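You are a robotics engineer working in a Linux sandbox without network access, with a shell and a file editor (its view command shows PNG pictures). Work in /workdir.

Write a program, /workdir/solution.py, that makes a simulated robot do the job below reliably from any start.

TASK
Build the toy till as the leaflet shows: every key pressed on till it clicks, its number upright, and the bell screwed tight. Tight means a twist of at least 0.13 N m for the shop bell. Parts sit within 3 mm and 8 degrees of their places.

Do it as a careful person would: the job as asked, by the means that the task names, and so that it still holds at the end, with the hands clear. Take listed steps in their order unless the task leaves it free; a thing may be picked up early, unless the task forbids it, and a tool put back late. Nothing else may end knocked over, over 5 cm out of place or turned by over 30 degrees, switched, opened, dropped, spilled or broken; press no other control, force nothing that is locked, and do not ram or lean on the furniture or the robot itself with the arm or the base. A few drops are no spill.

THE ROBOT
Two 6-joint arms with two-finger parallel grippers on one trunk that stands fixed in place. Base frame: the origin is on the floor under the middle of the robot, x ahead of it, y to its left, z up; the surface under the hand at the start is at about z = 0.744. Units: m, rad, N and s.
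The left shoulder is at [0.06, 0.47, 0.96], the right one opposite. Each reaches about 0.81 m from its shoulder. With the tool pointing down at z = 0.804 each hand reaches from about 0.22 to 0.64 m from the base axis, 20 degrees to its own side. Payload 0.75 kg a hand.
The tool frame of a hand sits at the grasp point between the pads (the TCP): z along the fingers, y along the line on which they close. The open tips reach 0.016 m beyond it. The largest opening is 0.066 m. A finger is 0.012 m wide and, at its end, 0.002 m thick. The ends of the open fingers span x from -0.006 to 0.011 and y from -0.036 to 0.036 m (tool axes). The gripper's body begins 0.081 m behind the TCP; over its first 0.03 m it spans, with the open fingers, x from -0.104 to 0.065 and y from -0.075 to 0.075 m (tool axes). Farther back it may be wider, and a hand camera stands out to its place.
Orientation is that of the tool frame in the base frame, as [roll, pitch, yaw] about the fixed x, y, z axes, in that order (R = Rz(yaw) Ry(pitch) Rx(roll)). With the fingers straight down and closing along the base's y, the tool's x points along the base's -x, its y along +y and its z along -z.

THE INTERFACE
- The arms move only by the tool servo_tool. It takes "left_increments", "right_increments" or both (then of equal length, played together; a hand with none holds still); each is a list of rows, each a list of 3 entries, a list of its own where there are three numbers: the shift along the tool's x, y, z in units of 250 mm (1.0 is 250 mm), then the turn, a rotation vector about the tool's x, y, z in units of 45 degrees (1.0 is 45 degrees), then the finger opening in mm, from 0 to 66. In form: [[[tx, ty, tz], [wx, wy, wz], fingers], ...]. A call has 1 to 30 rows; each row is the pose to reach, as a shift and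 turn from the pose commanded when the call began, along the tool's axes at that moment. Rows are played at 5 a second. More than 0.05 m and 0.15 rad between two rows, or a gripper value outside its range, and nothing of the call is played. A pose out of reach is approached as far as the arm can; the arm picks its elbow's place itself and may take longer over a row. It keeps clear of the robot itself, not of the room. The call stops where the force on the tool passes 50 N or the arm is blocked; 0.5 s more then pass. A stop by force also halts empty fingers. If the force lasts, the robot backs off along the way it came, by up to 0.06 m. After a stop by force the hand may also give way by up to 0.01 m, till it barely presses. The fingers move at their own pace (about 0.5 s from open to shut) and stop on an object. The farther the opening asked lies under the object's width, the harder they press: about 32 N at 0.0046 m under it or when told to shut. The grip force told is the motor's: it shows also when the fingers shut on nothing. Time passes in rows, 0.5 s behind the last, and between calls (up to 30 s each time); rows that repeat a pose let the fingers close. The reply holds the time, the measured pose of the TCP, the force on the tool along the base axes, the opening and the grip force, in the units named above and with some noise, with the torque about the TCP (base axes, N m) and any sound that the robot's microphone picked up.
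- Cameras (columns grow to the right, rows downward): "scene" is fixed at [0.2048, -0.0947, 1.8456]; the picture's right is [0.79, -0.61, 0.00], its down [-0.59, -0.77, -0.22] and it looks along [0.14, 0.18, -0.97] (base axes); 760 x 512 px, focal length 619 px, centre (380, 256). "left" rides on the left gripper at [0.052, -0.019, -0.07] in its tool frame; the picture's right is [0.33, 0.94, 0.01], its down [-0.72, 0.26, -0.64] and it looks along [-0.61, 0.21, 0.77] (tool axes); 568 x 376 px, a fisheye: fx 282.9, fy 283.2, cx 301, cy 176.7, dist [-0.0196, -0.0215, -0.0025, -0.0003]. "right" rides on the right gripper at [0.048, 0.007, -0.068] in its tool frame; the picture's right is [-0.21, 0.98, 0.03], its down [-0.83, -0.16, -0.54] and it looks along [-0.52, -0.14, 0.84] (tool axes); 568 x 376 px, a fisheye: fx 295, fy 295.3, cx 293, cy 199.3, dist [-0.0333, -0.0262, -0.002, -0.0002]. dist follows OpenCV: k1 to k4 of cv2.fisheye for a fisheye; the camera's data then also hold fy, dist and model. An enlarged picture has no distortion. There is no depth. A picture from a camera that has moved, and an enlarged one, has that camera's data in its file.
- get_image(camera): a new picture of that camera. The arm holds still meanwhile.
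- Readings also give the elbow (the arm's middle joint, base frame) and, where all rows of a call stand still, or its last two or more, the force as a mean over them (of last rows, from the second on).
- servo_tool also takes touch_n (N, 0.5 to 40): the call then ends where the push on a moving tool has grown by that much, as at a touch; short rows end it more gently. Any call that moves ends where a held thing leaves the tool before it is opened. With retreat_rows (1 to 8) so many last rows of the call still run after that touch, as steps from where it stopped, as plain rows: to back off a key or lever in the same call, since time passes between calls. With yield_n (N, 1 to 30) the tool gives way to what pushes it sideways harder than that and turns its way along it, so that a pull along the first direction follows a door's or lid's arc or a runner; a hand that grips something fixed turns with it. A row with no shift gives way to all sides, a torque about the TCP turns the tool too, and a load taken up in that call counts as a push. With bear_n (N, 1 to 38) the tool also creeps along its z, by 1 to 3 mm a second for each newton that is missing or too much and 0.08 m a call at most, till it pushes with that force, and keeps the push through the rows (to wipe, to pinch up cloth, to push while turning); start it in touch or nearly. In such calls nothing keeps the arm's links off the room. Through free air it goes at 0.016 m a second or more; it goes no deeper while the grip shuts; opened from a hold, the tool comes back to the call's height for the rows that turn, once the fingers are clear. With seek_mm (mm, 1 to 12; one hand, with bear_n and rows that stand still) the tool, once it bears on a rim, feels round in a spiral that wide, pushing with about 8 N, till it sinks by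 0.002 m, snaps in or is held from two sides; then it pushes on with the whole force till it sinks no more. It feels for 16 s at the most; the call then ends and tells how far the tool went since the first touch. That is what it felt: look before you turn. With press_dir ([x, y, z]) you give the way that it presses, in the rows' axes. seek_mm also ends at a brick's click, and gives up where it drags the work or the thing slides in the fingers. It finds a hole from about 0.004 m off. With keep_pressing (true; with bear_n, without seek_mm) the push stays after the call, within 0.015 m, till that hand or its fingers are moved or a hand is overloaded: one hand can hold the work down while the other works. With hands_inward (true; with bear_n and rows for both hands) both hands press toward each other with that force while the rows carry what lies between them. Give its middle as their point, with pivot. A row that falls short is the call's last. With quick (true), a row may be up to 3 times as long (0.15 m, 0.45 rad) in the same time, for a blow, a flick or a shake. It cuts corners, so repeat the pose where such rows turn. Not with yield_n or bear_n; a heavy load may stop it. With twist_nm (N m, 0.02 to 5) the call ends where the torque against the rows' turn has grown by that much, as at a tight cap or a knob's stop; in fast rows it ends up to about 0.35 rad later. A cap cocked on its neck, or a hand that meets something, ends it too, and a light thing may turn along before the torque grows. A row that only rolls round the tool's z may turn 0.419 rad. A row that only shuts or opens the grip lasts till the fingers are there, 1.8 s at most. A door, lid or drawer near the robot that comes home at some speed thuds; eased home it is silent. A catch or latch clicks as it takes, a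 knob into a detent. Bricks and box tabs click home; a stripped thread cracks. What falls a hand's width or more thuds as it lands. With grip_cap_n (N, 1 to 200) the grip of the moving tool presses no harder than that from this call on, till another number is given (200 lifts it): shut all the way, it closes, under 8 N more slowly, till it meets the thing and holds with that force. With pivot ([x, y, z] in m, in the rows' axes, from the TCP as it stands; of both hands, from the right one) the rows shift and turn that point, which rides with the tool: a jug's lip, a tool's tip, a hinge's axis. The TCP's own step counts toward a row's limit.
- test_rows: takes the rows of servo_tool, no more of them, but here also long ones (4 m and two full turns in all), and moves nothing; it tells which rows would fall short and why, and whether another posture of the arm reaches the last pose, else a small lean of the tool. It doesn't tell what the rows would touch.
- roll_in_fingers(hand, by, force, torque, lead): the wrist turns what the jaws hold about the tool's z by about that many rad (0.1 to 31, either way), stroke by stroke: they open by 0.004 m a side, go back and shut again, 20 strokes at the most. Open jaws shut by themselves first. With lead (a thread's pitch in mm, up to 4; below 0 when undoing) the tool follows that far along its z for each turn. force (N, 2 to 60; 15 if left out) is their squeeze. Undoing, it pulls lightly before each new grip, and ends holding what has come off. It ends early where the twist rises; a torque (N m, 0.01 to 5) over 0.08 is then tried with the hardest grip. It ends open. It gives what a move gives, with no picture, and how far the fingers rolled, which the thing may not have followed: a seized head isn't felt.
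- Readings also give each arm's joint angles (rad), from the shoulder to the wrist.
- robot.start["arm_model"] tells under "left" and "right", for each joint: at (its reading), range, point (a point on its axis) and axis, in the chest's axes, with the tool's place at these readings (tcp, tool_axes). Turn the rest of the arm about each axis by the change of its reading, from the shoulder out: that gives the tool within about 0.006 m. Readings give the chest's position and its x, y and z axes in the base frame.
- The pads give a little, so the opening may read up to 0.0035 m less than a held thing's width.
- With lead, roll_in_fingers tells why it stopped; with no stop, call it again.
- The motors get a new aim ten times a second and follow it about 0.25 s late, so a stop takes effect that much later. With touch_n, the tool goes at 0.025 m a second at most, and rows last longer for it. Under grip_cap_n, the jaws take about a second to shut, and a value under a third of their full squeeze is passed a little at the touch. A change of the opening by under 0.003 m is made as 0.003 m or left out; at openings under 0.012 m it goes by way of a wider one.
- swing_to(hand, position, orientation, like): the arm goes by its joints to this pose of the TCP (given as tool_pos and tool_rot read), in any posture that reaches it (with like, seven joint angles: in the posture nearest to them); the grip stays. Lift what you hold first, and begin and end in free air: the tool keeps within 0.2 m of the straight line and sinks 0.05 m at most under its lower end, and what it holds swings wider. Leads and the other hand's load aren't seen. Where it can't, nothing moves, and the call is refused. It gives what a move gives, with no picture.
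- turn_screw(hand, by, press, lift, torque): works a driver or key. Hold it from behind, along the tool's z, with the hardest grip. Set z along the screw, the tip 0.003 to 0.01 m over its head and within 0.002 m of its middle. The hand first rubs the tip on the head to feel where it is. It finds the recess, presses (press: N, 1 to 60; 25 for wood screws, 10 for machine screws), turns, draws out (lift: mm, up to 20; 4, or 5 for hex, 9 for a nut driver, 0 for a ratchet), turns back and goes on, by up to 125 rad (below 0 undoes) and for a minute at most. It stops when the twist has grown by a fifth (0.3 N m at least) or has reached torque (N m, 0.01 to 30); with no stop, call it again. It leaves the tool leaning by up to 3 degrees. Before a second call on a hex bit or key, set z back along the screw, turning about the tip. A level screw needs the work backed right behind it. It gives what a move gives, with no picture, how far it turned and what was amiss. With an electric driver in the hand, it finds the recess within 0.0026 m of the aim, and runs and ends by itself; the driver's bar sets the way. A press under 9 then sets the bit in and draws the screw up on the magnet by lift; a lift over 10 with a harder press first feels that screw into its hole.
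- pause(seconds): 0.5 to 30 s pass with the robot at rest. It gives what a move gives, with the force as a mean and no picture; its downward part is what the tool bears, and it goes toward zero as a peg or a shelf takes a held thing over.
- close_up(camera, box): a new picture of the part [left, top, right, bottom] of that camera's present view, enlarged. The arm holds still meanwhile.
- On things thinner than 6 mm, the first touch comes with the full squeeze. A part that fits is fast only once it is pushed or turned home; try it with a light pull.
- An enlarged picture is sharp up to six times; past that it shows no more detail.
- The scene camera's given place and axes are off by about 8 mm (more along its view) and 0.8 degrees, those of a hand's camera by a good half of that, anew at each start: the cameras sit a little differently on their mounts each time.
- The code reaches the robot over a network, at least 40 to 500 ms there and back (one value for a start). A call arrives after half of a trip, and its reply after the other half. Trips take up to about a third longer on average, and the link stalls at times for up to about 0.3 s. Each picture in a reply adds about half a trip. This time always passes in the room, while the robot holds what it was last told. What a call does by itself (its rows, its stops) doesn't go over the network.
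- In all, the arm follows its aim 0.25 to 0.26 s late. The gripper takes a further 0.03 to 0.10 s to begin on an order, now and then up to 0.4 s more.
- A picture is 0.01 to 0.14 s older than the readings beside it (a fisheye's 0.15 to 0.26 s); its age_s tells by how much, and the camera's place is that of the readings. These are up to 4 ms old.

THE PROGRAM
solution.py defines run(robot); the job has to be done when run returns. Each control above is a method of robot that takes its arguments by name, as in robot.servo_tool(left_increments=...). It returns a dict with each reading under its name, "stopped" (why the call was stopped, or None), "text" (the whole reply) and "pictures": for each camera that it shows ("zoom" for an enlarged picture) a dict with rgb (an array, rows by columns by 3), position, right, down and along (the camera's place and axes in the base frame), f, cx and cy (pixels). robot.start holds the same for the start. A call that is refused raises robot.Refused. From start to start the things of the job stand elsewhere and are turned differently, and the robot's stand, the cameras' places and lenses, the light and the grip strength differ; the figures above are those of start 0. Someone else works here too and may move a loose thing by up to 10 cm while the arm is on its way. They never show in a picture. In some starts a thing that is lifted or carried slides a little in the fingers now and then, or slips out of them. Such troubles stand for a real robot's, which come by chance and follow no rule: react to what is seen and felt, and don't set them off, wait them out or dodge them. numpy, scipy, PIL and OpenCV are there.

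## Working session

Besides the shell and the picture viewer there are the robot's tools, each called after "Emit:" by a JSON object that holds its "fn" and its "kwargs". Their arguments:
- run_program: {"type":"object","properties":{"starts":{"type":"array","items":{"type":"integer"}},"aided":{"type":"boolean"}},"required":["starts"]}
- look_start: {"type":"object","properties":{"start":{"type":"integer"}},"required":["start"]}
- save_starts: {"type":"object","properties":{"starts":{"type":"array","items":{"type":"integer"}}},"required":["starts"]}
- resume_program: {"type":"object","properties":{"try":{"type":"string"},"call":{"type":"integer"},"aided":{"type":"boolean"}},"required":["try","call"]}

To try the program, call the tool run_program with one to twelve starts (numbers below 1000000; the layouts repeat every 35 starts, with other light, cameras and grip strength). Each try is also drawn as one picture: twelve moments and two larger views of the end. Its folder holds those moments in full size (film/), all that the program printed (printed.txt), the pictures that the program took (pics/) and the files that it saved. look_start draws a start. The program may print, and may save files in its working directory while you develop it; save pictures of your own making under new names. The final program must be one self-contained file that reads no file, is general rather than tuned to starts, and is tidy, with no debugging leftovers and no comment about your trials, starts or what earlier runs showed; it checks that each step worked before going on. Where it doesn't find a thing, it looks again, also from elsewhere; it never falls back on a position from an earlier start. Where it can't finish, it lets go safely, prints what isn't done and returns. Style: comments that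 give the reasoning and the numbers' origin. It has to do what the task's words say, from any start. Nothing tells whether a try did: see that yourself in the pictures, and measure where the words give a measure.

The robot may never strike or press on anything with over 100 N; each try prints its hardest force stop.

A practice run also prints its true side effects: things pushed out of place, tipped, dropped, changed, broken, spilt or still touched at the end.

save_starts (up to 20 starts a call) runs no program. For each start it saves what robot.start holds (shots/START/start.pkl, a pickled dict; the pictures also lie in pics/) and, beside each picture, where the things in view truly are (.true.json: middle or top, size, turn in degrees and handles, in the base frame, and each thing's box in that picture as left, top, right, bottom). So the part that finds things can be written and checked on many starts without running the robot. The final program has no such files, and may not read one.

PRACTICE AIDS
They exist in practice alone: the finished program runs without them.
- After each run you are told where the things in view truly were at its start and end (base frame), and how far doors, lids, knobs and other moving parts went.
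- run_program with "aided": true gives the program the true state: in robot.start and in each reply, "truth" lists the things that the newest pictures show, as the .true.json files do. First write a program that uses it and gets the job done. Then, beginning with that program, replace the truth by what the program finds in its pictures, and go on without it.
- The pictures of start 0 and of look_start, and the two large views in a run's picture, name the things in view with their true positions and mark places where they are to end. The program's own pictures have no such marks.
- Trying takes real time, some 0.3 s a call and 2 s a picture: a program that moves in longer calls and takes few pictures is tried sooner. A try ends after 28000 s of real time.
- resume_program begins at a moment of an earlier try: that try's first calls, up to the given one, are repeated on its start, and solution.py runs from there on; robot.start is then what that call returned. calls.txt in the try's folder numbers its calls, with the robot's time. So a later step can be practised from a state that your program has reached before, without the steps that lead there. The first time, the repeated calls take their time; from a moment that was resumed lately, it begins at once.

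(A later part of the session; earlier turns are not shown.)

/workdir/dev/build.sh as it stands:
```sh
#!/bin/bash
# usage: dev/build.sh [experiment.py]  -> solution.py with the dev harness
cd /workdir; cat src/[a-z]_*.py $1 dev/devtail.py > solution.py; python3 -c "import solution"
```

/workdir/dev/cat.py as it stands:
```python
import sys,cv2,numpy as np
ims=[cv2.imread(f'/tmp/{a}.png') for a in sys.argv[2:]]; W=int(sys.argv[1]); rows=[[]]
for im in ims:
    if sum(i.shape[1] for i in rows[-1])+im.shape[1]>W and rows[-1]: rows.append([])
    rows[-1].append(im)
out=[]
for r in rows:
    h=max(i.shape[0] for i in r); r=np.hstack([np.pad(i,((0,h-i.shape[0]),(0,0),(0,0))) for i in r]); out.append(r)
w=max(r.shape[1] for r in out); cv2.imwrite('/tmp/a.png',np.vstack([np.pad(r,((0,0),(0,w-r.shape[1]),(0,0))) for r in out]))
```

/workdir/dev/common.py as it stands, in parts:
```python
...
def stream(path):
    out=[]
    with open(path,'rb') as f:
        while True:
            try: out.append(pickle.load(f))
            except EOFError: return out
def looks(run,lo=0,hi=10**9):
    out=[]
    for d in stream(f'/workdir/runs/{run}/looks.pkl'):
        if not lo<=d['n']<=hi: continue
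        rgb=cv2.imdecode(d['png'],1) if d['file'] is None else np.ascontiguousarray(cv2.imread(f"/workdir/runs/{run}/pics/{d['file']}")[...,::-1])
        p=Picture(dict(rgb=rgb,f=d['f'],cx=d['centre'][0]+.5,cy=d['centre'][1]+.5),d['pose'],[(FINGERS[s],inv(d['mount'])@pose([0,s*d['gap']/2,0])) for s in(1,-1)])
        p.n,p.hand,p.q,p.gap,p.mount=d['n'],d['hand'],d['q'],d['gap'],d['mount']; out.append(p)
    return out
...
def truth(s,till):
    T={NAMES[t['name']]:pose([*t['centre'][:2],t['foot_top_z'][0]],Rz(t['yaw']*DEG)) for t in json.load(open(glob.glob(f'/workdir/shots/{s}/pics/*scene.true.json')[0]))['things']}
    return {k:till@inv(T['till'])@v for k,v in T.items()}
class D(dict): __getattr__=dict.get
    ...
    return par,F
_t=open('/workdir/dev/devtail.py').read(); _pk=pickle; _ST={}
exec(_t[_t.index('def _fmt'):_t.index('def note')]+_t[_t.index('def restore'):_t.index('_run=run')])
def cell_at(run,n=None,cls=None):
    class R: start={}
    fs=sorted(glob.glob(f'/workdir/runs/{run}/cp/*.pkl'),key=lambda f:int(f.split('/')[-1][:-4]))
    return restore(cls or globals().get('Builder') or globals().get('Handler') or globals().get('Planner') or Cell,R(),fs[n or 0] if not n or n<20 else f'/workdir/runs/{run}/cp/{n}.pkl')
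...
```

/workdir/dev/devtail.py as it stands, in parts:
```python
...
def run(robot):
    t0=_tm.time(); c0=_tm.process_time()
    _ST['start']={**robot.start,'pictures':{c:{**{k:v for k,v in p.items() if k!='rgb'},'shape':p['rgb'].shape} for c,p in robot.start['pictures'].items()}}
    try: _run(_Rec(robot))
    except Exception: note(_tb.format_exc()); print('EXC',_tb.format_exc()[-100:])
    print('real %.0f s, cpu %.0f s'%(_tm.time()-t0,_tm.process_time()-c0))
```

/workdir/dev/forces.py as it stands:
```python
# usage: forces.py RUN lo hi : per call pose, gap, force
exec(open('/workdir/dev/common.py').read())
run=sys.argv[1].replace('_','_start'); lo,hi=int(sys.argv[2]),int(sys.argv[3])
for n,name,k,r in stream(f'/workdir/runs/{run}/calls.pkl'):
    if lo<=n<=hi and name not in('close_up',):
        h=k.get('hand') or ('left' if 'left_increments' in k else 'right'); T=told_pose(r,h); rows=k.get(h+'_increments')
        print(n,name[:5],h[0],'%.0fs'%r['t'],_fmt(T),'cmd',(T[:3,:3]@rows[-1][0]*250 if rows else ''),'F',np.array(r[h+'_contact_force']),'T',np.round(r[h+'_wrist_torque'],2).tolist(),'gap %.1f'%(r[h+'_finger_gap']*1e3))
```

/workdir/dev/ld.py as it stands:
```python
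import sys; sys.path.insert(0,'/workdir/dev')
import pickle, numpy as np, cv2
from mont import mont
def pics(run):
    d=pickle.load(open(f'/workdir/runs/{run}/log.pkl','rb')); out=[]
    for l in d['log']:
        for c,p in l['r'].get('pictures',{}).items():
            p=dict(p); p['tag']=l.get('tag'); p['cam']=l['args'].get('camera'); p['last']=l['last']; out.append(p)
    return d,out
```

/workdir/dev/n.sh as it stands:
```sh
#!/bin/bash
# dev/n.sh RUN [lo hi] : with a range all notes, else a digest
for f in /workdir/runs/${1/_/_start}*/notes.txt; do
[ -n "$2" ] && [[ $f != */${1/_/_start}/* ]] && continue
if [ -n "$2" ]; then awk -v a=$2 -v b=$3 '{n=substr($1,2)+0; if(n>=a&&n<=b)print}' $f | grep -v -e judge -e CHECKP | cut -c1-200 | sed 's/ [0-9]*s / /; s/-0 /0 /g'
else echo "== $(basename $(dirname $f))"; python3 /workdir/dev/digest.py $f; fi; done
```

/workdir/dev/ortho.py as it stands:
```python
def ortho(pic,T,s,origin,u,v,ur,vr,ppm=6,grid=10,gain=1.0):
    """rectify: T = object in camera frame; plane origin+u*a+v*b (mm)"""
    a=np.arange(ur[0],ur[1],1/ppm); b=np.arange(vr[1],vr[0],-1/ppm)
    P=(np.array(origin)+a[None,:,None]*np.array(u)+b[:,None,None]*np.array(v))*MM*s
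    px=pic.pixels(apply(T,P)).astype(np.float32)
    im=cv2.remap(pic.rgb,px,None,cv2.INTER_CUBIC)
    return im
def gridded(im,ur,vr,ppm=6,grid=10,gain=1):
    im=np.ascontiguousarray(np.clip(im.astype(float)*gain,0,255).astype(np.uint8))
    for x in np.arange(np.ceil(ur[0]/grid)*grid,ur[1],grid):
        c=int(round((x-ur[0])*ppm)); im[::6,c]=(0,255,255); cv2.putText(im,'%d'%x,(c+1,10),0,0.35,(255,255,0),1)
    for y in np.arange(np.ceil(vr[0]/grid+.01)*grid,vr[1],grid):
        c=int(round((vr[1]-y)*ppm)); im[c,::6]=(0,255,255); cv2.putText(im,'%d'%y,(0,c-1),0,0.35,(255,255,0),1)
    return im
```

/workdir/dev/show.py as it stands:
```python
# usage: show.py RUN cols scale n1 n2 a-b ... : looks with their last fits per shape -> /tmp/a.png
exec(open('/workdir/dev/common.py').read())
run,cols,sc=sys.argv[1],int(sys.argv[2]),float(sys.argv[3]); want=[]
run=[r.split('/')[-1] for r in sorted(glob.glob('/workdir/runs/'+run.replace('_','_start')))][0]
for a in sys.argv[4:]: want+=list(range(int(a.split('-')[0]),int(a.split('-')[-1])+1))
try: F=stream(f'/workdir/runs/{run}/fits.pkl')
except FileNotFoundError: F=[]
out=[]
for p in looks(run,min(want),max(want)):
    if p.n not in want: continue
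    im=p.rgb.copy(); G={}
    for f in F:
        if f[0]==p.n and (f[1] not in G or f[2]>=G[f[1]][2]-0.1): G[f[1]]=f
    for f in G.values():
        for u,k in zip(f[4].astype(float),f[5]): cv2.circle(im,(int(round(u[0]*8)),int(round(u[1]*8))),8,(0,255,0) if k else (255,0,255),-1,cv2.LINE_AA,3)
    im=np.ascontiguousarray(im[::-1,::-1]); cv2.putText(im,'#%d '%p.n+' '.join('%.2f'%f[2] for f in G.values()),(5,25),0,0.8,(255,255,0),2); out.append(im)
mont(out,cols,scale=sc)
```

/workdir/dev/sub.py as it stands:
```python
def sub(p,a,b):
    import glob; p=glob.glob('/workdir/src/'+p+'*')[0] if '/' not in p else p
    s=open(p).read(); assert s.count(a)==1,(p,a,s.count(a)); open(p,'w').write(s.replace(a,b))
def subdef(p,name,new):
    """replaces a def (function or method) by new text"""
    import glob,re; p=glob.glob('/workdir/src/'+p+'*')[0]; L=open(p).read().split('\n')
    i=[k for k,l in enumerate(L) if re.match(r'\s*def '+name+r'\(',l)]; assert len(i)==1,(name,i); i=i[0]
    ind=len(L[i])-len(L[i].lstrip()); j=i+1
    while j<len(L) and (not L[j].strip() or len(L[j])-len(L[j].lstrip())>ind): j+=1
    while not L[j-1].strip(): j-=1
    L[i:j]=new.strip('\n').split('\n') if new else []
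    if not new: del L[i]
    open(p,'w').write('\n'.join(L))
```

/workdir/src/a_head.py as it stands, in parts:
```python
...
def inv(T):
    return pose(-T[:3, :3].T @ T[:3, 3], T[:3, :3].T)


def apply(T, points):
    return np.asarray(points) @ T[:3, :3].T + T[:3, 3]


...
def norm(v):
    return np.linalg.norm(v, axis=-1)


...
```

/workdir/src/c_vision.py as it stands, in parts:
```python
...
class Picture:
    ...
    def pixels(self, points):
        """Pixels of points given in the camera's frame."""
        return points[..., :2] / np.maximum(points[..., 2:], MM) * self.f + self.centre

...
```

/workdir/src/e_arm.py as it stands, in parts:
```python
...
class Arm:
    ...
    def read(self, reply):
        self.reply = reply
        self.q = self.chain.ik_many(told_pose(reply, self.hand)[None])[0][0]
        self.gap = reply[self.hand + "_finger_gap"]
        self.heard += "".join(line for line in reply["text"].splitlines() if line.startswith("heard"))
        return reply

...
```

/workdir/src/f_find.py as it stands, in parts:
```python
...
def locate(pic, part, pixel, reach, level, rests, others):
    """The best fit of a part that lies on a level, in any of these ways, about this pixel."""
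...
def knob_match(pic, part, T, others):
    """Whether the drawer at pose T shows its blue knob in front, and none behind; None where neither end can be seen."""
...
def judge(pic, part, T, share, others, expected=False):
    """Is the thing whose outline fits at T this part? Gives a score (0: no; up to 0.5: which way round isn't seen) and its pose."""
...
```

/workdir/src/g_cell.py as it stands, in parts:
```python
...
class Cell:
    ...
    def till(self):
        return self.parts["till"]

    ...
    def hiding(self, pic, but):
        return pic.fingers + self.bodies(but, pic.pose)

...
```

```bash
cd /workdir && export OMP_NUM_THREADS=1; cat > /tmp/t.py <<'E'
exec(open('/workdir/dev/common.py').read())
out=[]
for r in [f'027_start{s}' for s in range(60,68)]+[f'025_start{s}' for s in (10,30,40,44,50,57)]:
    s=int(r[-2:]); c=cell_at(r); d=c.parts['drawer']; TR=truth(s%35,c.till.pose)['drawer']
    for l in [l for l in open(f'/workdir/runs/{r}/notes.txt') if 'identify' in l and 'drawer' in l and float(l.split()[-1])>0 and int(l.split()[0][1:])<200][:2]:
        n=int(l.split()[0][1:]); p=looks(r,n,n)[0]; spot=np.array(l.split('[')[1].split(']')[0].split(),float); ln=float(l.split(']')[1].split()[0])
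        oth=c.hiding(p,[d]); T0,sh=locate(p,d,p.pixels(apply(inv(p.pose),spot)),abs(ln/2-d.radius),c.table,d.rests,oth)
        sc,T=judge(p,d,T0,sh,oth); print(s,n,l.split()[-1],round(sh,2),round(sc,2),'err %.0f'%(1e3*norm((apply(T,d.middle)-TR[:3,3])[:2])),[knob_match(p,d,T0@S,oth) for S in d.lookalikes])
E
python3 /tmp/t.py
```

```text
60 72 0.98 0.99 0.99 err 2 [1.0, 0.0]
61 76 0.8 0.9 0.9 err 4 [1.0, 0.0]
62 104 0.71 0.84 0.84 err 4 [1.0, 0.0]
62 113 0.92 0.96 0.96 err 4 [1.0, 0.0]
63 73 0.75 0.87 0.87 err 3 [1.0, 0.0]
64 96 0.83 0.91 0.91 err 2 [0.0, 1.0]
65 76 0.76 0.87 0.87 err 1 [0.0, 1.0]
66 92 0.99 0.99 0.99 err 2 [1.0, 0.0]
67 72 0.91 0.95 0.95 err 5 [1.0, 0.0]
10 72 0.94 0.97 0.97 err 4 [1.0, 0.0]
30 75 0.75 0.86 0.86 err 1 [0.0, 1.0]
40 59 0.88 0.48 0.0 err 49 [0.0, 0.0]
44 75 0.7 0.85 0.85 err 7 [1.0, 0.0]
44 80 0.77 0.89 0.87 err 6 [1.0, 0.0]
50 64 0.97 0.53 0.0 err 45 [0.0, 0.0]
57 69 0.66 0.75 0.75 err 3 [0.0, 1.0]
57 79 0.83 0.91 0.91 err 1 [1.0, 0.0]
```

```bash
cd /workdir && python3 - <<'E'
exec(open('/workdir/dev/sub.py').read())
sub('/workdir/dev/devtail.py',"""print('real %.0f s, cpu %.0f s'%(_tm.time()-t0,_tm.process_time()-c0))""","""import resource; print('real %.0f s, cpu %.0f s, %d MB'%(_tm.time()-t0,_tm.process_time()-c0,resource.getrusage(0).ru_maxrss/1024))""")
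E
dev/build.sh && python3 -m pyflakes solution.py 2>&1 | head; free -m | head -2; df -h /workdir | tail -1
```

```text
python3.13: No module named pyflakes
               total        used        free      shared  buff/cache   available
Mem:            3984         371        3434          13         418        3613
/dev/vda        252G  4.9G   77G   6% /
```

Emit:
{"fn": "run_program", "kwargs": {"starts": [60,61,63,64,65,66,67,36]}}

```text
start 60: the program ran to its end; ended at 547 s after 444 calls; force stops 1, the hardest at 50 N; side effects: none; picture: runs/029_start60/film.png
truly, at the start (base frame, m): till body middle [0.537, 0.008, 0.782], turned -74.0 degrees; cash insert middle [0.538, 0.337, 0.758], turned -166.0 degrees; display post middle [0.337, -0.198, 0.775], turned -105.0 degrees; price display middle [0.606, -0.438, 0.761], turned -19.0 degrees; paper roll middle [0.541, -0.348, 0.757], turned -80.0 degrees; gold play coin middle [0.401, -0.287, 0.762], turned 105.0 degrees; silver play coin middle [0.428, -0.385, 0.76], turned 105.0 degrees; brown play coin middle [0.415, -0.337, 0.758], turned 105.0 degrees; number five key middle [0.298, 0.055, 0.748], turned 36.0 degrees; number seven key middle [0.56, 0.213, 0.748], turned 101.0 degrees; number two key middle [0.302, 0.133, 0.748], turned 37.0 degrees; number nine key middle [0.373, -0.024, 0.748], turned -113.0 degrees; number one key middle [0.437, 0.147, 0.748], turned -108.0 degrees; number zero key middle [0.326, 0.103, 0.748], turned -149.0 degrees; number eight key middle [0.324, 0.0, 0.748], turned -127.0 degrees; number three key middle [0.36, 0.197, 0.748], turned 28.0 degrees
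truly, at the end (base frame, m): till body middle [0.385, 0.04, 0.782], turned -165.0 degrees; cash insert middle [0.358, 0.143, 0.764], turned -165.0 degrees; display post middle [0.337, -0.198, 0.775], turned -105.0 degrees; price display middle [0.606, -0.438, 0.761], turned -19.0 degrees; paper roll middle [0.541, -0.348, 0.757], turned -80.0 degrees; gold play coin middle [0.401, -0.287, 0.762], turned 105.0 degrees; silver play coin middle [0.428, -0.385, 0.76], turned 105.0 degrees; brown play coin middle [0.415, -0.337, 0.758], turned 105.0 degrees; number five key middle [0.416, 0.42, 0.748], turned 120.0 degrees; number seven key middle [0.56, 0.213, 0.748], turned 101.0 degrees; number two key middle [0.369, 0.332, 0.748], turned 120.0 degrees; number nine key middle [0.466, 0.523, 0.748], turned -29.0 degrees; number one key middle [0.498, 0.482, 0.748], turned -58.0 degrees; number zero key middle [0.352, 0.475, 0.748], turned -90.0 degrees; number eight key middle [0.387, 0.516, 0.748], turned 0.0 degrees; number three key middle [0.424, 0.492, 0.748], turned 150.0 degrees
no hand reaches the drawer
no hand reaches the drawer
no hand reaches the drawer
no hand reaches the drawer
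no hand reaches the drawer
no hand reaches the drawer
no hand reaches the drawer
Stopped: that step failed seven times. Not done: drawer, bell, key 7, key 8, key 9, key 4, key 5, key 6, key 1, key 2, key 3, key 0, key total, brown coin, silver coin, gold coin, roll, post, display
real 413 s, cpu 29 s, 358 MB

start 61: the program ran to its end; ended at 420 s after 401 calls; force stops 0; side effects: none; picture: runs/029_start61/film.png
truly, at the start (base frame, m): till body middle [0.548, -0.082, 0.769], turned -103.0 degrees; cash insert middle [0.602, 0.226, 0.748], turned -10.0 degrees; display post middle [0.499, -0.471, 0.764], turned -6.0 degrees; price display middle [0.604, -0.412, 0.751], turned -91.0 degrees; paper roll middle [0.408, -0.167, 0.747], turned 42.0 degrees; gold play coin middle [0.414, -0.284, 0.752], turned 99.0 degrees; silver play coin middle [0.428, -0.375, 0.75], turned -78.0 degrees; brown play coin middle [0.421, -0.33, 0.748], turned 99.0 degrees; number five key middle [0.469, 0.47, 0.738], turned 45.0 degrees; number seven key middle [0.496, 0.124, 0.738], turned 74.0 degrees; number two key middle [0.474, 0.27, 0.738], turned -157.0 degrees; number nine key middle [0.295, 0.417, 0.738], turned -93.0 degrees; number one key middle [0.349, 0.031, 0.738], turned 59.0 degrees; number zero key middle [0.426, -0.034, 0.738], turned -17.0 degrees; number eight key middle [0.314, -0.076, 0.738], turned 162.0 degrees; number three key middle [0.462, 0.157, 0.738], turned 114.0 degrees
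truly, at the end (base frame, m): till body middle [0.409, -0.004, 0.769], turned -166.0 degrees; cash insert middle [0.385, 0.093, 0.753], turned -166.0 degrees; display post middle [0.499, -0.471, 0.764], turned -6.0 degrees; price display middle [0.604, -0.412, 0.751], turned -91.0 degrees; paper roll middle [0.408, -0.167, 0.747], turned 42.0 degrees; gold play coin middle [0.414, -0.284, 0.752], turned 99.0 degrees; silver play coin middle [0.428, -0.375, 0.75], turned -78.0 degrees; brown play coin middle [0.421, -0.33, 0.748], turned 99.0 degrees; number five key middle [0.469, 0.47, 0.738], turned 45.0 degrees; number seven key middle [0.397, 0.427, 0.738], turned -180.0 degrees; number two key middle [0.474, 0.27, 0.738], turned -157.0 degrees; number nine key middle [0.295, 0.417, 0.738], turned -93.0 degrees; number one key middle [0.36, 0.345, 0.738], turned -30.0 degrees; number zero key middle [0.324, -0.167, 0.738], turned -65.0 degrees; number eight key middle [0.3, -0.128, 0.738], turned 179.0 degrees; number three key middle [0.393, 0.28, 0.738], turned 150.0 degrees
no hand reaches the drawer
no hand reaches the drawer
no hand reaches the drawer
no hand reaches the drawer
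no hand reaches the drawer
no hand reaches the drawer
no hand reaches the drawer
Stopped: that step failed seven times. Not done: drawer, bell, key 7, key 8, key 9, key 4, key 5, key 6, key 1, key 2, key 3, key 0, key total, brown coin, silver coin, gold coin, roll, post, display
real 346 s, cpu 29 s, 352 MB

start 63: the program ran to its end; ended at 497 s after 348 calls; force stops 0; side effects: none; picture: runs/029_start63/film.png
truly, at the start (base frame, m): till body middle [0.534, 0.08, 0.77], turned -84.0 degrees; cash insert middle [0.529, 0.422, 0.748], turned 129.0 degrees; display post middle [0.673, 0.114, 0.764], turned 133.0 degrees; price display middle [0.584, -0.19, 0.751], turned 131.0 degrees; paper roll middle [0.343, -0.106, 0.747], turned 82.0 degrees; gold play coin middle [0.372, -0.289, 0.752], turned -92.0 degrees; silver play coin middle [0.375, -0.196, 0.75], turned -92.0 degrees; brown play coin middle [0.374, -0.243, 0.748], turned 88.0 degrees; number five key middle [0.398, 0.207, 0.739], turned -93.0 degrees; number seven key middle [0.396, 0.12, 0.739], turned 93.0 degrees; number two key middle [0.31, 0.196, 0.739], turned -95.0 degrees; number nine key middle [0.293, 0.393, 0.739], turned 5.0 degrees; number one key middle [0.568, 0.287, 0.739], turned -178.0 degrees; number zero key middle [0.32, 0.248, 0.739], turned 35.0 degrees; number eight key middle [0.434, 0.235, 0.739], turned 162.0 degrees; number three key middle [0.379, -0.014, 0.739], turned -36.0 degrees
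truly, at the end (base frame, m): till body middle [0.534, 0.08, 0.77], turned -84.0 degrees; cash insert middle [0.529, 0.422, 0.748], turned 129.0 degrees; display post middle [0.673, 0.114, 0.764], turned 133.0 degrees; price display middle [0.584, -0.19, 0.751], turned 131.0 degrees; paper roll middle [0.343, -0.106, 0.747], turned 82.0 degrees; gold play coin middle [0.372, -0.289, 0.752], turned -92.0 degrees; silver play coin middle [0.375, -0.196, 0.75], turned -92.0 degrees; brown play coin middle [0.374, -0.243, 0.748], turned 88.0 degrees; number five key middle [0.388, 0.272, 0.739], turned -60.0 degrees; number seven key middle [0.491, 0.29, 0.739], turned 179.0 degrees; number two key middle [0.307, 0.282, 0.739], turned -120.0 degrees; number nine key middle [0.293, 0.393, 0.739], turned 5.0 degrees; number one key middle [0.568, 0.287, 0.739], turned -178.0 degrees; number zero key middle [0.425, 0.305, 0.739], turned 120.0 degrees; number eight key middle [0.355, 0.307, 0.739], turned 120.0 degrees; number three key middle [0.379, -0.014, 0.739], turned -36.0 degrees
no hand can take the post from where it lies
no hand can take the post from where it lies
no hand can take the post from where it lies
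no hand can take the post from where it lies
no hand can take the post from where it lies
no hand can take the post from where it lies
no hand can take the post from where it lies
Stopped: that step failed seven times. Not done: drawer, bell, key 7, key 8, key 9, key 4, key 5, key 6, key 1, key 2, key 3, key 0, key total, brown coin, silver coin, gold coin, roll, post, display
real 339 s, cpu 25 s, 458 MB

start 64: the program ran to its end; ended at 554 s after 435 calls; force stops 0; side effects: none; picture: runs/029_start64/film.png
truly, at the start (base frame, m): till body middle [0.561, -0.237, 0.776], turned -88.0 degrees; cash insert middle [0.586, -0.001, 0.753], turned 11.0 degrees; display post middle [0.623, -0.601, 0.77], turned -79.0 degrees; price display middle [0.336, -0.361, 0.756], turned -152.0 degrees; paper roll middle [0.364, -0.272, 0.751], turned 143.0 degrees; gold play coin middle [0.354, -0.54, 0.757], turned 76.0 degrees; silver play coin middle [0.377, -0.442, 0.755], turned 76.0 degrees; brown play coin middle [0.365, -0.492, 0.753], turned 76.0 degrees; number five key middle [0.423, 0.063, 0.743], turned 25.0 degrees; number seven key middle [0.404, -0.214, 0.743], turned 60.0 degrees; number two key middle [0.427, -0.33, 0.743], turned -64.0 degrees; number nine key middle [0.359, -0.162, 0.743], turned -20.0 degrees; number one key middle [0.377, 0.215, 0.743], turned 118.0 degrees; number zero key middle [0.315, -0.108, 0.743], turned 46.0 degrees; number eight key middle [0.532, 0.179, 0.743], turned -147.0 degrees; number three key middle [0.404, -0.038, 0.743], turned -66.0 degrees
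truly, at the end (base frame, m): till body middle [0.395, -0.063, 0.776], turned -165.0 degrees; cash insert middle [0.368, 0.042, 0.758], turned -165.0 degrees; display post middle [0.623, -0.601, 0.77], turned -79.0 degrees; price display middle [0.336, -0.361, 0.756], turned -152.0 degrees; paper roll middle [0.364, -0.272, 0.751], turned 143.0 degrees; gold play coin middle [0.354, -0.54, 0.757], turned 76.0 degrees; silver play coin middle [0.377, -0.442, 0.755], turned 76.0 degrees; brown play coin middle [0.365, -0.492, 0.753], turned 76.0 degrees; number five key middle [0.365, 0.318, 0.743], turned -30.0 degrees; number seven key middle [0.404, -0.214, 0.743], turned 60.0 degrees; number two key middle [0.427, -0.33, 0.743], turned -64.0 degrees; number nine key middle [0.297, -0.253, 0.743], turned -90.0 degrees; number one key middle [0.377, 0.215, 0.743], turned 118.0 degrees; number zero key middle [0.291, -0.204, 0.743], turned 89.0 degrees; number eight key middle [0.532, 0.179, 0.743], turned -147.0 degrees; number three key middle [0.338, -0.213, 0.743], turned -61.0 degrees
no hand reaches the drawer
no hand reaches the drawer
no hand reaches the drawer
no hand reaches the drawer
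no hand reaches the drawer
no hand reaches the drawer
no hand reaches the drawer
Stopped: that step failed seven times. Not done: drawer, bell, key 7, key 8, key 9, key 4, key 5, key 6, key 1, key 2, key 3, key 0, key total, brown coin, silver coin, gold coin, roll, post, display
real 418 s, cpu 30 s, 446 MB

start 65: the program ran to its end; ended at 433 s after 393 calls; force stops 0; side effects: none; picture: runs/029_start65/film.png
truly, at the start (base frame, m): till body middle [0.424, -0.052, 0.786], turned -118.0 degrees; cash insert middle [0.471, 0.27, 0.765], turned -90.0 degrees; display post middle [0.453, -0.401, 0.78], turned 70.0 degrees; price display middle [0.439, -0.496, 0.768], turned -51.0 degrees; paper roll middle [0.276, -0.023, 0.764], turned 148.0 degrees; gold play coin middle [0.273, -0.342, 0.769], turned -100.0 degrees; silver play coin middle [0.288, -0.253, 0.767], turned -100.0 degrees; brown play coin middle [0.28, -0.299, 0.765], turned 80.0 degrees; number five key middle [0.266, 0.171, 0.756], turned 126.0 degrees; number seven key middle [0.346, 0.13, 0.756], turned 87.0 degrees; number two key middle [0.232, 0.147, 0.756], turned 28.0 degrees; number nine key middle [0.347, 0.24, 0.756], turned 109.0 degrees; number one key middle [0.627, 0.339, 0.756], turned 64.0 degrees; number zero key middle [0.41, 0.375, 0.756], turned 23.0 degrees; number eight key middle [0.675, 0.16, 0.756], turned 142.0 degrees; number three key middle [0.274, 0.112, 0.756], turned -68.0 degrees
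truly, at the end (base frame, m): till body middle [0.358, -0.019, 0.786], turned 180.0 degrees; cash insert middle [0.359, 0.076, 0.77], turned 180.0 degrees; display post middle [0.453, -0.401, 0.78], turned 70.0 degrees; price display middle [0.439, -0.496, 0.768], turned -51.0 degrees; paper roll middle [0.295, -0.17, 0.764], turned 60.0 degrees; gold play coin middle [0.273, -0.342, 0.769], turned -100.0 degrees; silver play coin middle [0.288, -0.253, 0.767], turned -100.0 degrees; brown play coin middle [0.28, -0.299, 0.765], turned 80.0 degrees; number five key middle [0.42, 0.496, 0.756], turned -150.0 degrees; number seven key middle [0.356, 0.462, 0.756], turned 90.0 degrees; number two key middle [0.356, 0.319, 0.756], turned 120.0 degrees; number nine key middle [0.347, 0.24, 0.756], turned 109.0 degrees; number one key middle [0.627, 0.339, 0.756], turned 64.0 degrees; number zero key middle [0.41, 0.375, 0.756], turned 23.0 degrees; number eight key middle [0.675, 0.16, 0.756], turned 142.0 degrees; number three key middle [0.493, 0.494, 0.756], turned -30.0 degrees
no hand reaches the drawer
no hand reaches the drawer
no hand reaches the drawer
no hand reaches the drawer
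no hand reaches the drawer
no hand reaches the drawer
no hand reaches the drawer
Stopped: that step failed seven times. Not done: drawer, bell, key 7, key 8, key 9, key 4, key 5, key 6, key 1, key 2, key 3, key 0, key total, brown coin, silver coin, gold coin, roll, post, display
real 353 s, cpu 27 s, 386 MB

start 66: the program ran to its end; ended at 1520 s after 1014 calls; force stops 0; side effects: none; picture: runs/029_start66/film.png
truly, at the start (base frame, m): till body middle [0.448, -0.123, 0.78], turned 153.0 degrees; cash insert middle [0.653, 0.194, 0.756], turned 6.0 degrees; display post middle [0.467, -0.266, 0.773], turned 115.0 degrees; price display middle [0.551, -0.473, 0.76], turned -120.0 degrees; paper roll middle [0.357, -0.315, 0.755], turned -94.0 degrees; gold play coin middle [0.405, -0.459, 0.76], turned 110.0 degrees; silver play coin middle [0.439, -0.552, 0.758], turned 110.0 degrees; brown play coin middle [0.422, -0.507, 0.756], turned 110.0 degrees; number five key middle [0.497, 0.14, 0.746], turned 160.0 degrees; number seven key middle [0.365, 0.209, 0.746], turned 87.0 degrees; number two key middle [0.333, 0.143, 0.746], turned 11.0 degrees; number nine key middle [0.378, 0.057, 0.746], turned -65.0 degrees; number one key middle [0.522, 0.025, 0.746], turned 24.0 degrees; number zero key middle [0.309, 0.333, 0.746], turned -54.0 degrees; number eight key middle [0.512, 0.337, 0.746], turned 145.0 degrees; number three key middle [0.451, 0.017, 0.746], turned -126.0 degrees
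truly, at the end (base frame, m): till body middle [0.381, -0.019, 0.78], turned -165.0 degrees; cash insert middle [0.353, 0.083, 0.762], turned -165.0 degrees; display post middle [0.325, -0.227, 0.773], turned 150.0 degrees; price display middle [0.551, -0.473, 0.76], turned -120.0 degrees; paper roll middle [0.357, -0.315, 0.755], turned -94.0 degrees; gold play coin middle [0.405, -0.459, 0.76], turned 110.0 degrees; silver play coin middle [0.439, -0.552, 0.758], turned 110.0 degrees; brown play coin middle [0.422, -0.507, 0.756], turned 110.0 degrees; number five key middle [0.497, 0.14, 0.746], turned 160.0 degrees; number seven key middle [0.499, 0.216, 0.746], turned -177.0 degrees; number two key middle [0.414, 0.503, 0.746], turned 151.0 degrees; number nine key middle [0.377, 0.335, 0.746], turned -30.0 degrees; number one key middle [0.522, 0.025, 0.746], turned 24.0 degrees; number zero key middle [0.309, 0.333, 0.746], turned -54.0 degrees; number eight key middle [0.512, 0.337, 0.746], turned 145.0 degrees; number three key middle [0.345, 0.278, 0.746], turned 122.0 degrees
the till's site can't be cleared
the till's site can't be cleared
the till's site can't be cleared
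the till's site can't be cleared
the left arm was stopped: stopped in row 1 (left hand): the held thing left the tool; the commanded pose is now the measured one
no hand reaches the drawer
no hand reaches the drawer
no hand reaches the drawer
no hand reaches the drawer
no hand reaches the drawer
no hand reaches the drawer
Stopped: that step failed seven times. Not done: drawer, bell, key 7, key 8, key 9, key 4, key 5, key 6, key 1, key 2, key 3, key 0, key total, brown coin, silver coin, gold coin, roll, post, display
real 926 s, cpu 64 s, 378 MB

start 67: the program ran to its end; ended at 575 s after 444 calls; force stops 0; side effects: none; picture: runs/029_start67/film.png
truly, at the start (base frame, m): till body middle [0.464, 0.059, 0.775], turned -9.0 degrees; cash insert middle [0.438, 0.402, 0.753], turned -95.0 degrees; display post middle [0.285, -0.031, 0.769], turned 60.0 degrees; price display middle [0.41, -0.361, 0.756], turned -15.0 degrees; paper roll middle [0.618, -0.177, 0.751], turned -63.0 degrees; gold play coin middle [0.299, -0.21, 0.757], turned 102.0 degrees; silver play coin middle [0.278, -0.115, 0.754], turned 102.0 degrees; brown play coin middle [0.289, -0.164, 0.752], turned 102.0 degrees; number five key middle [0.325, 0.203, 0.743], turned 134.0 degrees; number seven key middle [0.262, 0.396, 0.743], turned -97.0 degrees; number two key middle [0.467, 0.294, 0.743], turned -106.0 degrees; number nine key middle [0.509, 0.194, 0.743], turned -123.0 degrees; number one key middle [0.282, 0.033, 0.743], turned 79.0 degrees; number zero key middle [0.253, 0.107, 0.743], turned 129.0 degrees; number eight key middle [0.524, 0.538, 0.743], turned 8.0 degrees; number three key middle [0.583, 0.33, 0.743], turned 80.0 degrees
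truly, at the end (base frame, m): till body middle [0.363, 0.055, 0.775], turned 179.0 degrees; cash insert middle [0.364, 0.159, 0.758], turned 180.0 degrees; display post middle [0.372, -0.16, 0.769], turned 89.0 degrees; price display middle [0.41, -0.361, 0.756], turned -15.0 degrees; paper roll middle [0.618, -0.177, 0.751], turned -63.0 degrees; gold play coin middle [0.299, -0.21, 0.757], turned 102.0 degrees; silver play coin middle [0.278, -0.115, 0.754], turned 102.0 degrees; brown play coin middle [0.289, -0.164, 0.752], turned 102.0 degrees; number five key middle [0.339, 0.336, 0.743], turned 149.0 degrees; number seven key middle [0.262, 0.396, 0.743], turned -97.0 degrees; number two key middle [0.537, 0.261, 0.743], turned -60.0 degrees; number nine key middle [0.509, 0.194, 0.743], turned -123.0 degrees; number one key middle [0.34, 0.465, 0.743], turned 179.0 degrees; number zero key middle [0.354, 0.527, 0.743], turned 151.0 degrees; number eight key middle [0.524, 0.538, 0.743], turned 8.0 degrees; number three key middle [0.583, 0.33, 0.743], turned 80.0 degrees
no hand reaches the drawer
no hand reaches the drawer
no hand reaches the drawer
no hand reaches the drawer
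no hand reaches the drawer
no hand reaches the drawer
no hand reaches the drawer
Stopped: that step failed seven times. Not done: drawer, bell, key 7, key 8, key 9, key 4, key 5, key 6, key 1, key 2, key 3, key 0, key total, brown coin, silver coin, gold coin, roll, post, display
real 439 s, cpu 32 s, 488 MB

start 36: the program ran to its end; ended at 544 s after 495 calls; force stops 0; side effects: none; picture: runs/029_start36/film.png
truly, at the start (base frame, m): till body middle [0.565, 0.109, 0.775], turned -170.0 degrees; cash insert middle [0.584, 0.413, 0.753], turned -159.0 degrees; display post middle [0.339, -0.085, 0.769], turned 96.0 degrees; price display middle [0.528, -0.362, 0.756], turned 131.0 degrees; paper roll middle [0.327, -0.015, 0.751], turned 154.0 degrees; gold play coin middle [0.437, -0.164, 0.757], turned 94.0 degrees; silver play coin middle [0.444, -0.261, 0.755], turned 92.0 degrees; brown play coin middle [0.441, -0.214, 0.752], turned 94.0 degrees; number five key middle [0.402, 0.359, 0.743], turned 97.0 degrees; number seven key middle [0.387, 0.533, 0.743], turned 54.0 degrees; number two key middle [0.37, 0.008, 0.743], turned -155.0 degrees; number nine key middle [0.309, 0.097, 0.743], turned 161.0 degrees; number one key middle [0.331, 0.175, 0.743], turned 84.0 degrees; number zero key middle [0.423, 0.449, 0.743], turned 77.0 degrees; number eight key middle [0.303, 0.474, 0.743], turned 105.0 degrees; number three key middle [0.467, 0.293, 0.743], turned -143.0 degrees
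truly, at the end (base frame, m): till body middle [0.423, -0.005, 0.775], turned -166.0 degrees; cash insert middle [0.398, 0.095, 0.758], turned -165.0 degrees; display post middle [0.525, -0.254, 0.769], turned 30.0 degrees; price display middle [0.528, -0.362, 0.756], turned 131.0 degrees; paper roll middle [0.349, -0.173, 0.751], turned -120.0 degrees; gold play coin middle [0.437, -0.164, 0.757], turned 94.0 degrees; silver play coin middle [0.444, -0.261, 0.755], turned 92.0 degrees; brown play coin middle [0.441, -0.214, 0.752], turned 94.0 degrees; number five key middle [0.402, 0.359, 0.743], turned 97.0 degrees; number seven key middle [0.387, 0.533, 0.743], turned 54.0 degrees; number two key middle [0.535, 0.252, 0.743], turned -151.0 degrees; number nine key middle [0.358, 0.268, 0.743], turned 150.0 degrees; number one key middle [0.424, 0.5, 0.743], turned -151.0 degrees; number zero key middle [0.423, 0.449, 0.743], turned 77.0 degrees; number eight key middle [0.303, 0.474, 0.743], turned 105.0 degrees; number three key middle [0.467, 0.293, 0.743], turned -143.0 degrees
no hand reaches the drawer
no hand reaches the drawer
no hand reaches the drawer
no hand reaches the drawer
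no hand reaches the drawer
no hand reaches the drawer
no hand reaches the drawer
Stopped: that step failed seven times. Not done: drawer, bell, key 7, key 8, key 9, key 4, key 5, key 6, key 1, key 2, key 3, key 0, key total, brown coin, silver coin, gold coin, roll, post, display
real 438 s, cpu 31 s, 425 MB
```

```bash
cd /workdir; dev/n.sh 029_
```

```text
== 029_start36
#434 TROUBLE no hand reaches the drawer x7
#493 540s picks 9 | tries drawer:8 | proud 1 drawer:-69.6
== 029_start60
#339 [stopped in row 12 (left hand): the force on the tool passed its limit at 50 N (the readings are from after the stop); the co 
#377 TROUBLE no hand reaches the drawer x7
#442 542s picks 10 | tries | proud 1 drawer:-70.8
== 029_start61
#271 see_held 0 0.55 19.7 [5.6 0.04 2.8 -1 -530 -31.7] 
#273 see_held 0 0.93 19.7 [-7.9 0.08 2.2 2.3 426 -2.6] 
#363 TROUBLE no hand reaches the drawer x7
#399 415s picks 9 | tries | proud 1 drawer:-64.7
== 029_start63
#266 TROUBLE no hand can take the post from where it lies x7
#346 492s picks 6 | tries | proud 0
== 029_start64
#379 TROUBLE no hand reaches the drawer x7
#433 549s picks 9 | tries drawer:4 | proud 1 drawer:-72.3
== 029_start65
#354 TROUBLE no hand reaches the drawer x7
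#390 427s picks 8 | tries drawer:6 | proud 1 drawer:-61.6
== 029_start66
#255 find bell 0.78 <265.2 -343.3 746.2 y2.3 t0.0> 
#426 TROUBLE the till's site can't be cleared x4
#929 see_held drawer 0.2 45.3 [6 1.5 2.1 -2.4 0.22 115] 
#930 [stopped in row 1 (left hand): the held thing left the tool; the commanded pose is now the measured one] 
#930 TROUBLE the left arm was stopped: stopped in row 1 (left hand): the held thing left the tool; the commanded pose is now the m 
#938 find drawer 0.97 <548.8 460.0 738.9 y-35.9 t0.0> 
#967 TROUBLE no hand reaches the drawer x6
#1012 1514s picks 23 | tries | proud 1 drawer:-70.3
== 029_start67
#205 find bell 0.94 <451.0 -173.1 738.3 y2.7 t0.0> 
#257 see_held 0 0.76 20.5 [-1.4 1.2 3.5 1.9 -1.5 13.3] 
#260 see_held 0 0.95 20.5 [1.9 -1.1 -5.1 -2.3 0.15 3.3] 
#366 TROUBLE no hand reaches the drawer x7
#442 570s picks 8 | tries drawer:4 | proud 1 drawer:-69.0
```

```bash
cd /workdir && export OMP_NUM_THREADS=1; for s in 36 65; do n=$(grep "held drawer" runs/029_start$s/notes.txt | head -1| cut -d' ' -f1 | tr -d '#'); echo == $s; dev/n.sh 029_$s $((n-3)) $((n+32)) | cut -c1-150; grep feed runs/029_start$s/notes.txt | cut -d' ' -f4- | tr '\n' ' '; done; for s in 60 61 64 66 67; do echo; echo $s; grep feed runs/029_start$s/notes.txt | cut -d' ' -f4- | tr '\n' ' '; done; echo; dev/n.sh 029_66 905 931 | cut -c1-150
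```

```text
== 36
#365 steer 0 [1.3 0.97 0.21]
#366 grip drawer 52.9 53.4 30.9
#368 see_held drawer 0.86 52.9 [-0.66 0.22 1.3 7.1 0.86 -11.6]
#370 see_till 0.94 [0.04 -0.64 -0.49 1.4 -0.17 2.2]
#371 see_held drawer 0.87 52.9 [0.15 0.04 -0.01 6.5 2.6 1.7]
#373 see_till 0.93 [-0.01 0.1 -0.15 0.07 -0.08 -0.3]
#375 steer 2 [0.12 -1.1 -0.13]
#377 see_till 0.93 [0.03 1.4 0.02 -0.46 -0.57 3]
#378 see_held drawer 0.83 52.9 [0.01 0 -0.11 -1.9 -4.8 -0.06]
#378 feed <-1.5 -51.8 -2.4 y-0.2 t0.7>
#380 see_till 0.94 [-0.41 -0.04 0.1 0.25 0.65 0.89]
#381 see_held drawer 0.87 52.9 [-0.03 0.01 0.15 0.57 3.1 -0.09]
#383 see_till 0.94 [0.15 0.03 0.09 0.52 -0.2 -0.77]
#384 steer 1 [0.31 -0.48 0.49]
#386 see_till 0.94 [-0.13 1.7 -0.32 -0.93 0.1 5]
#387 see_held drawer 0.82 52.9 [0.04 -0.01 -0.17 -0.42 -4.2 0.46]
#387 feed <-1.4 -51.8 -2.5 y-0.2 t0.8>
#389 see_till 0.94 [-0.04 0.02 0.23 0.68 -0.28 -0.01]
#390 see_held drawer 0.85 52.9 [0 -0.02 0.05 0.92 3.1 0.13]
#392 see_till 0.93 [-0.17 -0.14 -0.06 -0.33 0.46 0.73]
#393 steer 1 [0.06 0.81 0.07]
#395 see_till 0.94 [0.01 1.3 -0.09 -0.51 -0.27 2.3]
#396 see_held drawer 0.8 52.9 [0.01 0 -0.07 -1 -4.6 0.5]
#396 feed <-1.5 -51.8 -2.7 y-0.2 t0.7>
#398 see_till 0.93 [0.09 -0.27 -0.05 0.37 -0.27 1.2]
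#399 see_held drawer 0.86 52.9 [0 -0.01 0.06 0.82 3 -0.03]
<-1.5 -51.8 -2.4 y-0.2 t0.7> <-1.4 -51.8 -2.5 y-0.2 t0.8> <-1.5 -51.8 -2.7 y-0.2 t0.7> <-1.4 -49.7 0.2 y1.5 t0.3> <-1.6 -49.2 0.3 y1.7 t0.4> <-0.0 -43.6 -0.1 y0.2 t0.0> <-0.1 -20.0 -0.7 y0.3 t0.1> <-0.2 -0.9 -0.3 y0.3 t0.3> == 65
#304 steer 0 [0.43 0.15 -0.71]
#305 grip drawer 49 49.5 32.7
#307 see_held drawer 0.88 49 [-0.12 0 0.92 -2.4 -0.13 1.2]
#309 see_till 0.96 [0.23 -0.72 0.7 -1 -5 0.96]
#310 see_held drawer 0.78 49 [0.18 -0.28 -0.42 1.4 -0.9 -0.07]
#312 see_till 0.92 [0.32 0.17 0.22 0.41 0.66 -0.55]
#312 steer 0 [0.64 0 0.52]
#314 see_till 0.93 [-1 4.2 -0.3 -0.07 0.53 2.4]
#315 see_held drawer 0.82 49 [-0.01 0.09 0.03 2.5 -0.8 0.84]
#315 feed <-0.9 -47.6 -0.4 y-0.0 t0.4>
#317 see_till 0.96 [0.1 -0.21 0.47 -0.28 -0.53 -0.21]
#318 see_held drawer 0.78 49 [0 -0.02 0 -0.1 0.77 -0.39]
#320 see_till 0.94 [0 0.23 -0.16 0.33 -0.38 0.05]
#321 steer 1 [-0.06 -0.19 0.41]
#323 see_till 0.93 [-0.55 3.4 -0.1 -0.07 1.1 0.32]
#324 see_held drawer 0.83 49 [-0.02 0.05 0.05 0.35 0 0.17]
#324 feed <-1.0 -47.7 -0.7 y-0.0 t0.4>
#326 see_till 0.95 [0.04 -0.19 0.17 -0.02 -1.1 -0.75]
#327 see_held drawer 0.81 49 [0.01 -0.05 -0.07 -0.3 -0.36 -0.06]
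#329 see_till 0.95 [0.09 -0.09 -0.2 0.02 0.46 0.04]
#330 steer 1 [0.63 -0.69 0.33]
#332 see_till 0.94 [-0.26 5.4 -0.12 0.02 -0.11 5.8]
#333 see_held drawer 0.81 49 [0.01 0.01 -0.03 0.53 0 0.4]
#333 feed <-1.0 -47.7 -0.7 y-0.0 t0.4>
#335 see_till 0.96 [-0.14 0.12 0.34 0.58 -0.58 -0.02]
#336 see_held drawer 0.8 49 [-0.01 -0.01 0.04 -0.29 0.48 -0.3]
#338 see_till 0.94 [0.43 0.17 -0.4 -0.39 1.2 -1]
#339 steer 1 [0.22 -0.19 -0.01]
<-0.9 -47.6 -0.4 y-0.0 t0.4> <-1.0 -47.7 -0.7 y-0.0 t0.4> <-1.0 -47.7 -0.7 y-0.0 t0.4> <-0.1 -39.8 0.4 y0.1 t0.1> <-0.1 -20.4 0.2 y0.3 t0.2> <-0.0 -0.3 -0.2 y0.1 t0.4> 
60
<-0.4 -45.2 0.3 y-0.0 t0.4> <0.6 -19.7 -0.5 y0.1 t0.1> <-0.4 0.5 -0.3 y0.0 t0.3> 
61
<0.9 -40.8 0.4 y0.1 t0.0> <0.5 -21.4 -1.1 y0.4 t0.5> <-0.6 -1.4 -0.7 y-0.2 t0.1> 
64
<2.8 -52.9 -0.4 y0.0 t0.1> <0.7 -44.5 0.7 y0.0 t0.4> <-0.4 -20.2 -0.1 y-0.1 t0.3> <-0.2 -0.9 -0.0 y0.1 t0.3> 
66
<0.6 -43.7 0.1 y0.2 t0.4> <-0.5 -20.4 -0.8 y0.3 t0.2> <-0.2 0.3 -0.4 y0.3 t0.5> 
67
<-1.1 -51.5 -1.1 y0.0 t0.6> <0.5 -44.1 -0.1 y0.1 t1.0> <1.5 -20.8 -0.7 y0.8 t0.3> <0.3 -1.1 -0.9 y0.4 t0.4> 
#905 see_till 0.96 [0.42 1.2 -0.5 -0.18 -0.78 -2.7]
#905 plan drawer left 0.49 4 <575.9 200.0 773.8 y-84.0 t165.0> <556.0 468.0 738.9 y-30.0 t0.0>
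#910 see_again drawer 0.89 [-0.45 -0.25 0 0 0 -3.3]
#912 steer 0 [-0.08 1.1 -1.4]
#913 grip drawer 2.4 3.1 32.9
#915 see_held drawer 0.88 2.4 [0.02 -0.09 1.6 -5.3 3.7 -2.7]
#917 see_held drawer 0.81 2.4 [-0.07 -0.07 -0.19 -7.3 1.1 0.62]
#922 plan drawer left 0.07 0.9 <545.1 449.1 772.0 y-120.0 t180.0> None
#924 see_again drawer 0.94 [0.56 -0.43 0 0 0 0.16]
#926 steer 0 [-0.51 0.34 -1.6]
#927 grip drawer 54 54.3 33.5
#929 see_held drawer 0.2 45.3 [6 1.5 2.1 -2.4 0.22 115]
#930   REPLY servo_tool [stopped in row 1 (left hand): the held thing left the tool; the commanded pose is now the measured one]
#930 TROUBLE the left arm was stopped: stopped in row 1 (left hand): the held thing left the tool; the commanded pose is now the measured one
```

```bash
cd /workdir && export OMP_NUM_THREADS=1; cat > /tmp/t.py <<'E'
exec(open('/workdir/dev/common.py').read())
for run in sorted(glob.glob('/workdir/runs/029_*')):
    C={c[0]:c for c in stream(run+'/calls.pkl')}; R={}
    for l in open(run+'/notes.txt'):
        w=l.split()
        if w[2]=='grip':
            n=int(w[0][1:]); h='left' if 'left_increments' in C[n][2] else 'right'
            m=n+1
            if w[3]=='till':
                R['till']=[round((C[k][3][h+'_tool_pos'][2]-C[n][3][h+'_tool_pos'][2])*1e3) for k in range(n+1,n+8) if h+'_tool_pos' in C[k][3]]; continue
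            R.setdefault(w[3] if w[3]=='drawer' else 'other',[]).append(round((C[m][3][h+'_tool_pos'][2]-C[n][3][h+'_tool_pos'][2])*1e3-45,1))
    print(run[-2:],R)
E
python3 /tmp/t.py; python3 dev/forces.py 029_66 925 931 | cut -c1-150;  python3 dev/show.py 029_66 3 0.6 929; cp /tmp/a.png /tmp/1.png; python3 dev/show.py 029_61 3 0.45 271 273; cp /tmp/a.png /tmp/2.png; python3 dev/show.py 029_65 3 0.6 314; cp /tmp/a.png /tmp/3.png; python3 dev/cat.py 1300 1 2 3
```

```text
36 {'other': [-1.2, -1.8, -2.3, -0.1, -2.4, -2.3, 0.3], 'till': [78, 79, 1, 1, 50, 52, 54], 'drawer': [-4.8]}
60 {'other': [-0.6, -1.7, 0.4, -0.7, 0.2, -0.7, -1.5, -1.5], 'till': [1, 23, 23, -6, -5, 33, 34], 'drawer': [-2.9]}
61 {'other': [-5.2, -3.0, -1.8, -4.3, -1.5, -5.7, 0.2], 'till': [87, 94, 94, 5, 6, 54, 56], 'drawer': [-4.8]}
63 {'other': [-0.2, 0.2, -0.8, 0.4, 0.9, 1.4]}
64 {'other': [-3.7, -2.3, -4.3, -2.8, 0.6, -0.3], 'drawer': [-18.1, -3.3], 'till': [59, 62, 1, -1, 47, 50, 51]}
65 {'other': [-0.1, 0.1, -1.0, -1.8, -2.0, -3.5], 'till': [84, 92, 9, 9, 56, 59, 59], 'drawer': [-2.7]}
66 {'other': [-2.3, 0.2, -2.1, -0.3, -2.8, 0.5, -0.2, -0.4, -0.0, -0.5, 0.2, -1.1, -0.1, -0.5, -0.4, -0.3, -0.8, -0.6, -0.5], 'till': [82, 82, -1, -1, 46, 48, 50], 'drawer': [-6.7, 0.1, -1.8]}
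67 {'other': [1.4, 0.4, 1.1, 0.9, -1.3, -2.7], 'till': [79, 84, 83, 1, 1, 49, 49], 'drawer': [-0.4]}
925 servo l 1399s <542.1 453.7 822.8 y-119.2 t177.6> cmd [0. 0. 0.] F [-9.1  0.5  2.2] T [-0.05, 0.06, -0.06] gap 66.0
926 servo l 1401s <542.0 452.5 774.0 y-118.9 t177.6> cmd [ -6.4  -1.4 -53.8] F [0.4 0.9 2.3] T [0.05, 0.09, 0.02] gap 66.0
927 servo l 1402s <541.8 452.4 773.7 y-119.0 t177.5> cmd [0. 0. 0.] F [0.2 0.7 3.8] T [0.05, -0.02, -0.06] gap 54.0
928 servo l 1404s <541.8 451.8 818.8 y-119.1 t177.4> cmd [ 8.6  1.4 62.6] F [-0.7  0.2 -5.3] T [0.04, -0.08, -0.08] gap 45.3
930 servo l 1406s <544.1 450.7 820.7 y-119.7 t177.7> cmd [-196.8 -273.5   -9.5] F [2.2 0.4 0.1] T [-0.01, 0.08, 0.01] gap 0.0
931 servo l 1407s <543.2 451.1 820.5 y-119.8 t177.7> cmd [0. 0. 0.] F [-0.2 -0.1 -0.4] T [-0.06, -0.06, 0.03] gap 6.0
```

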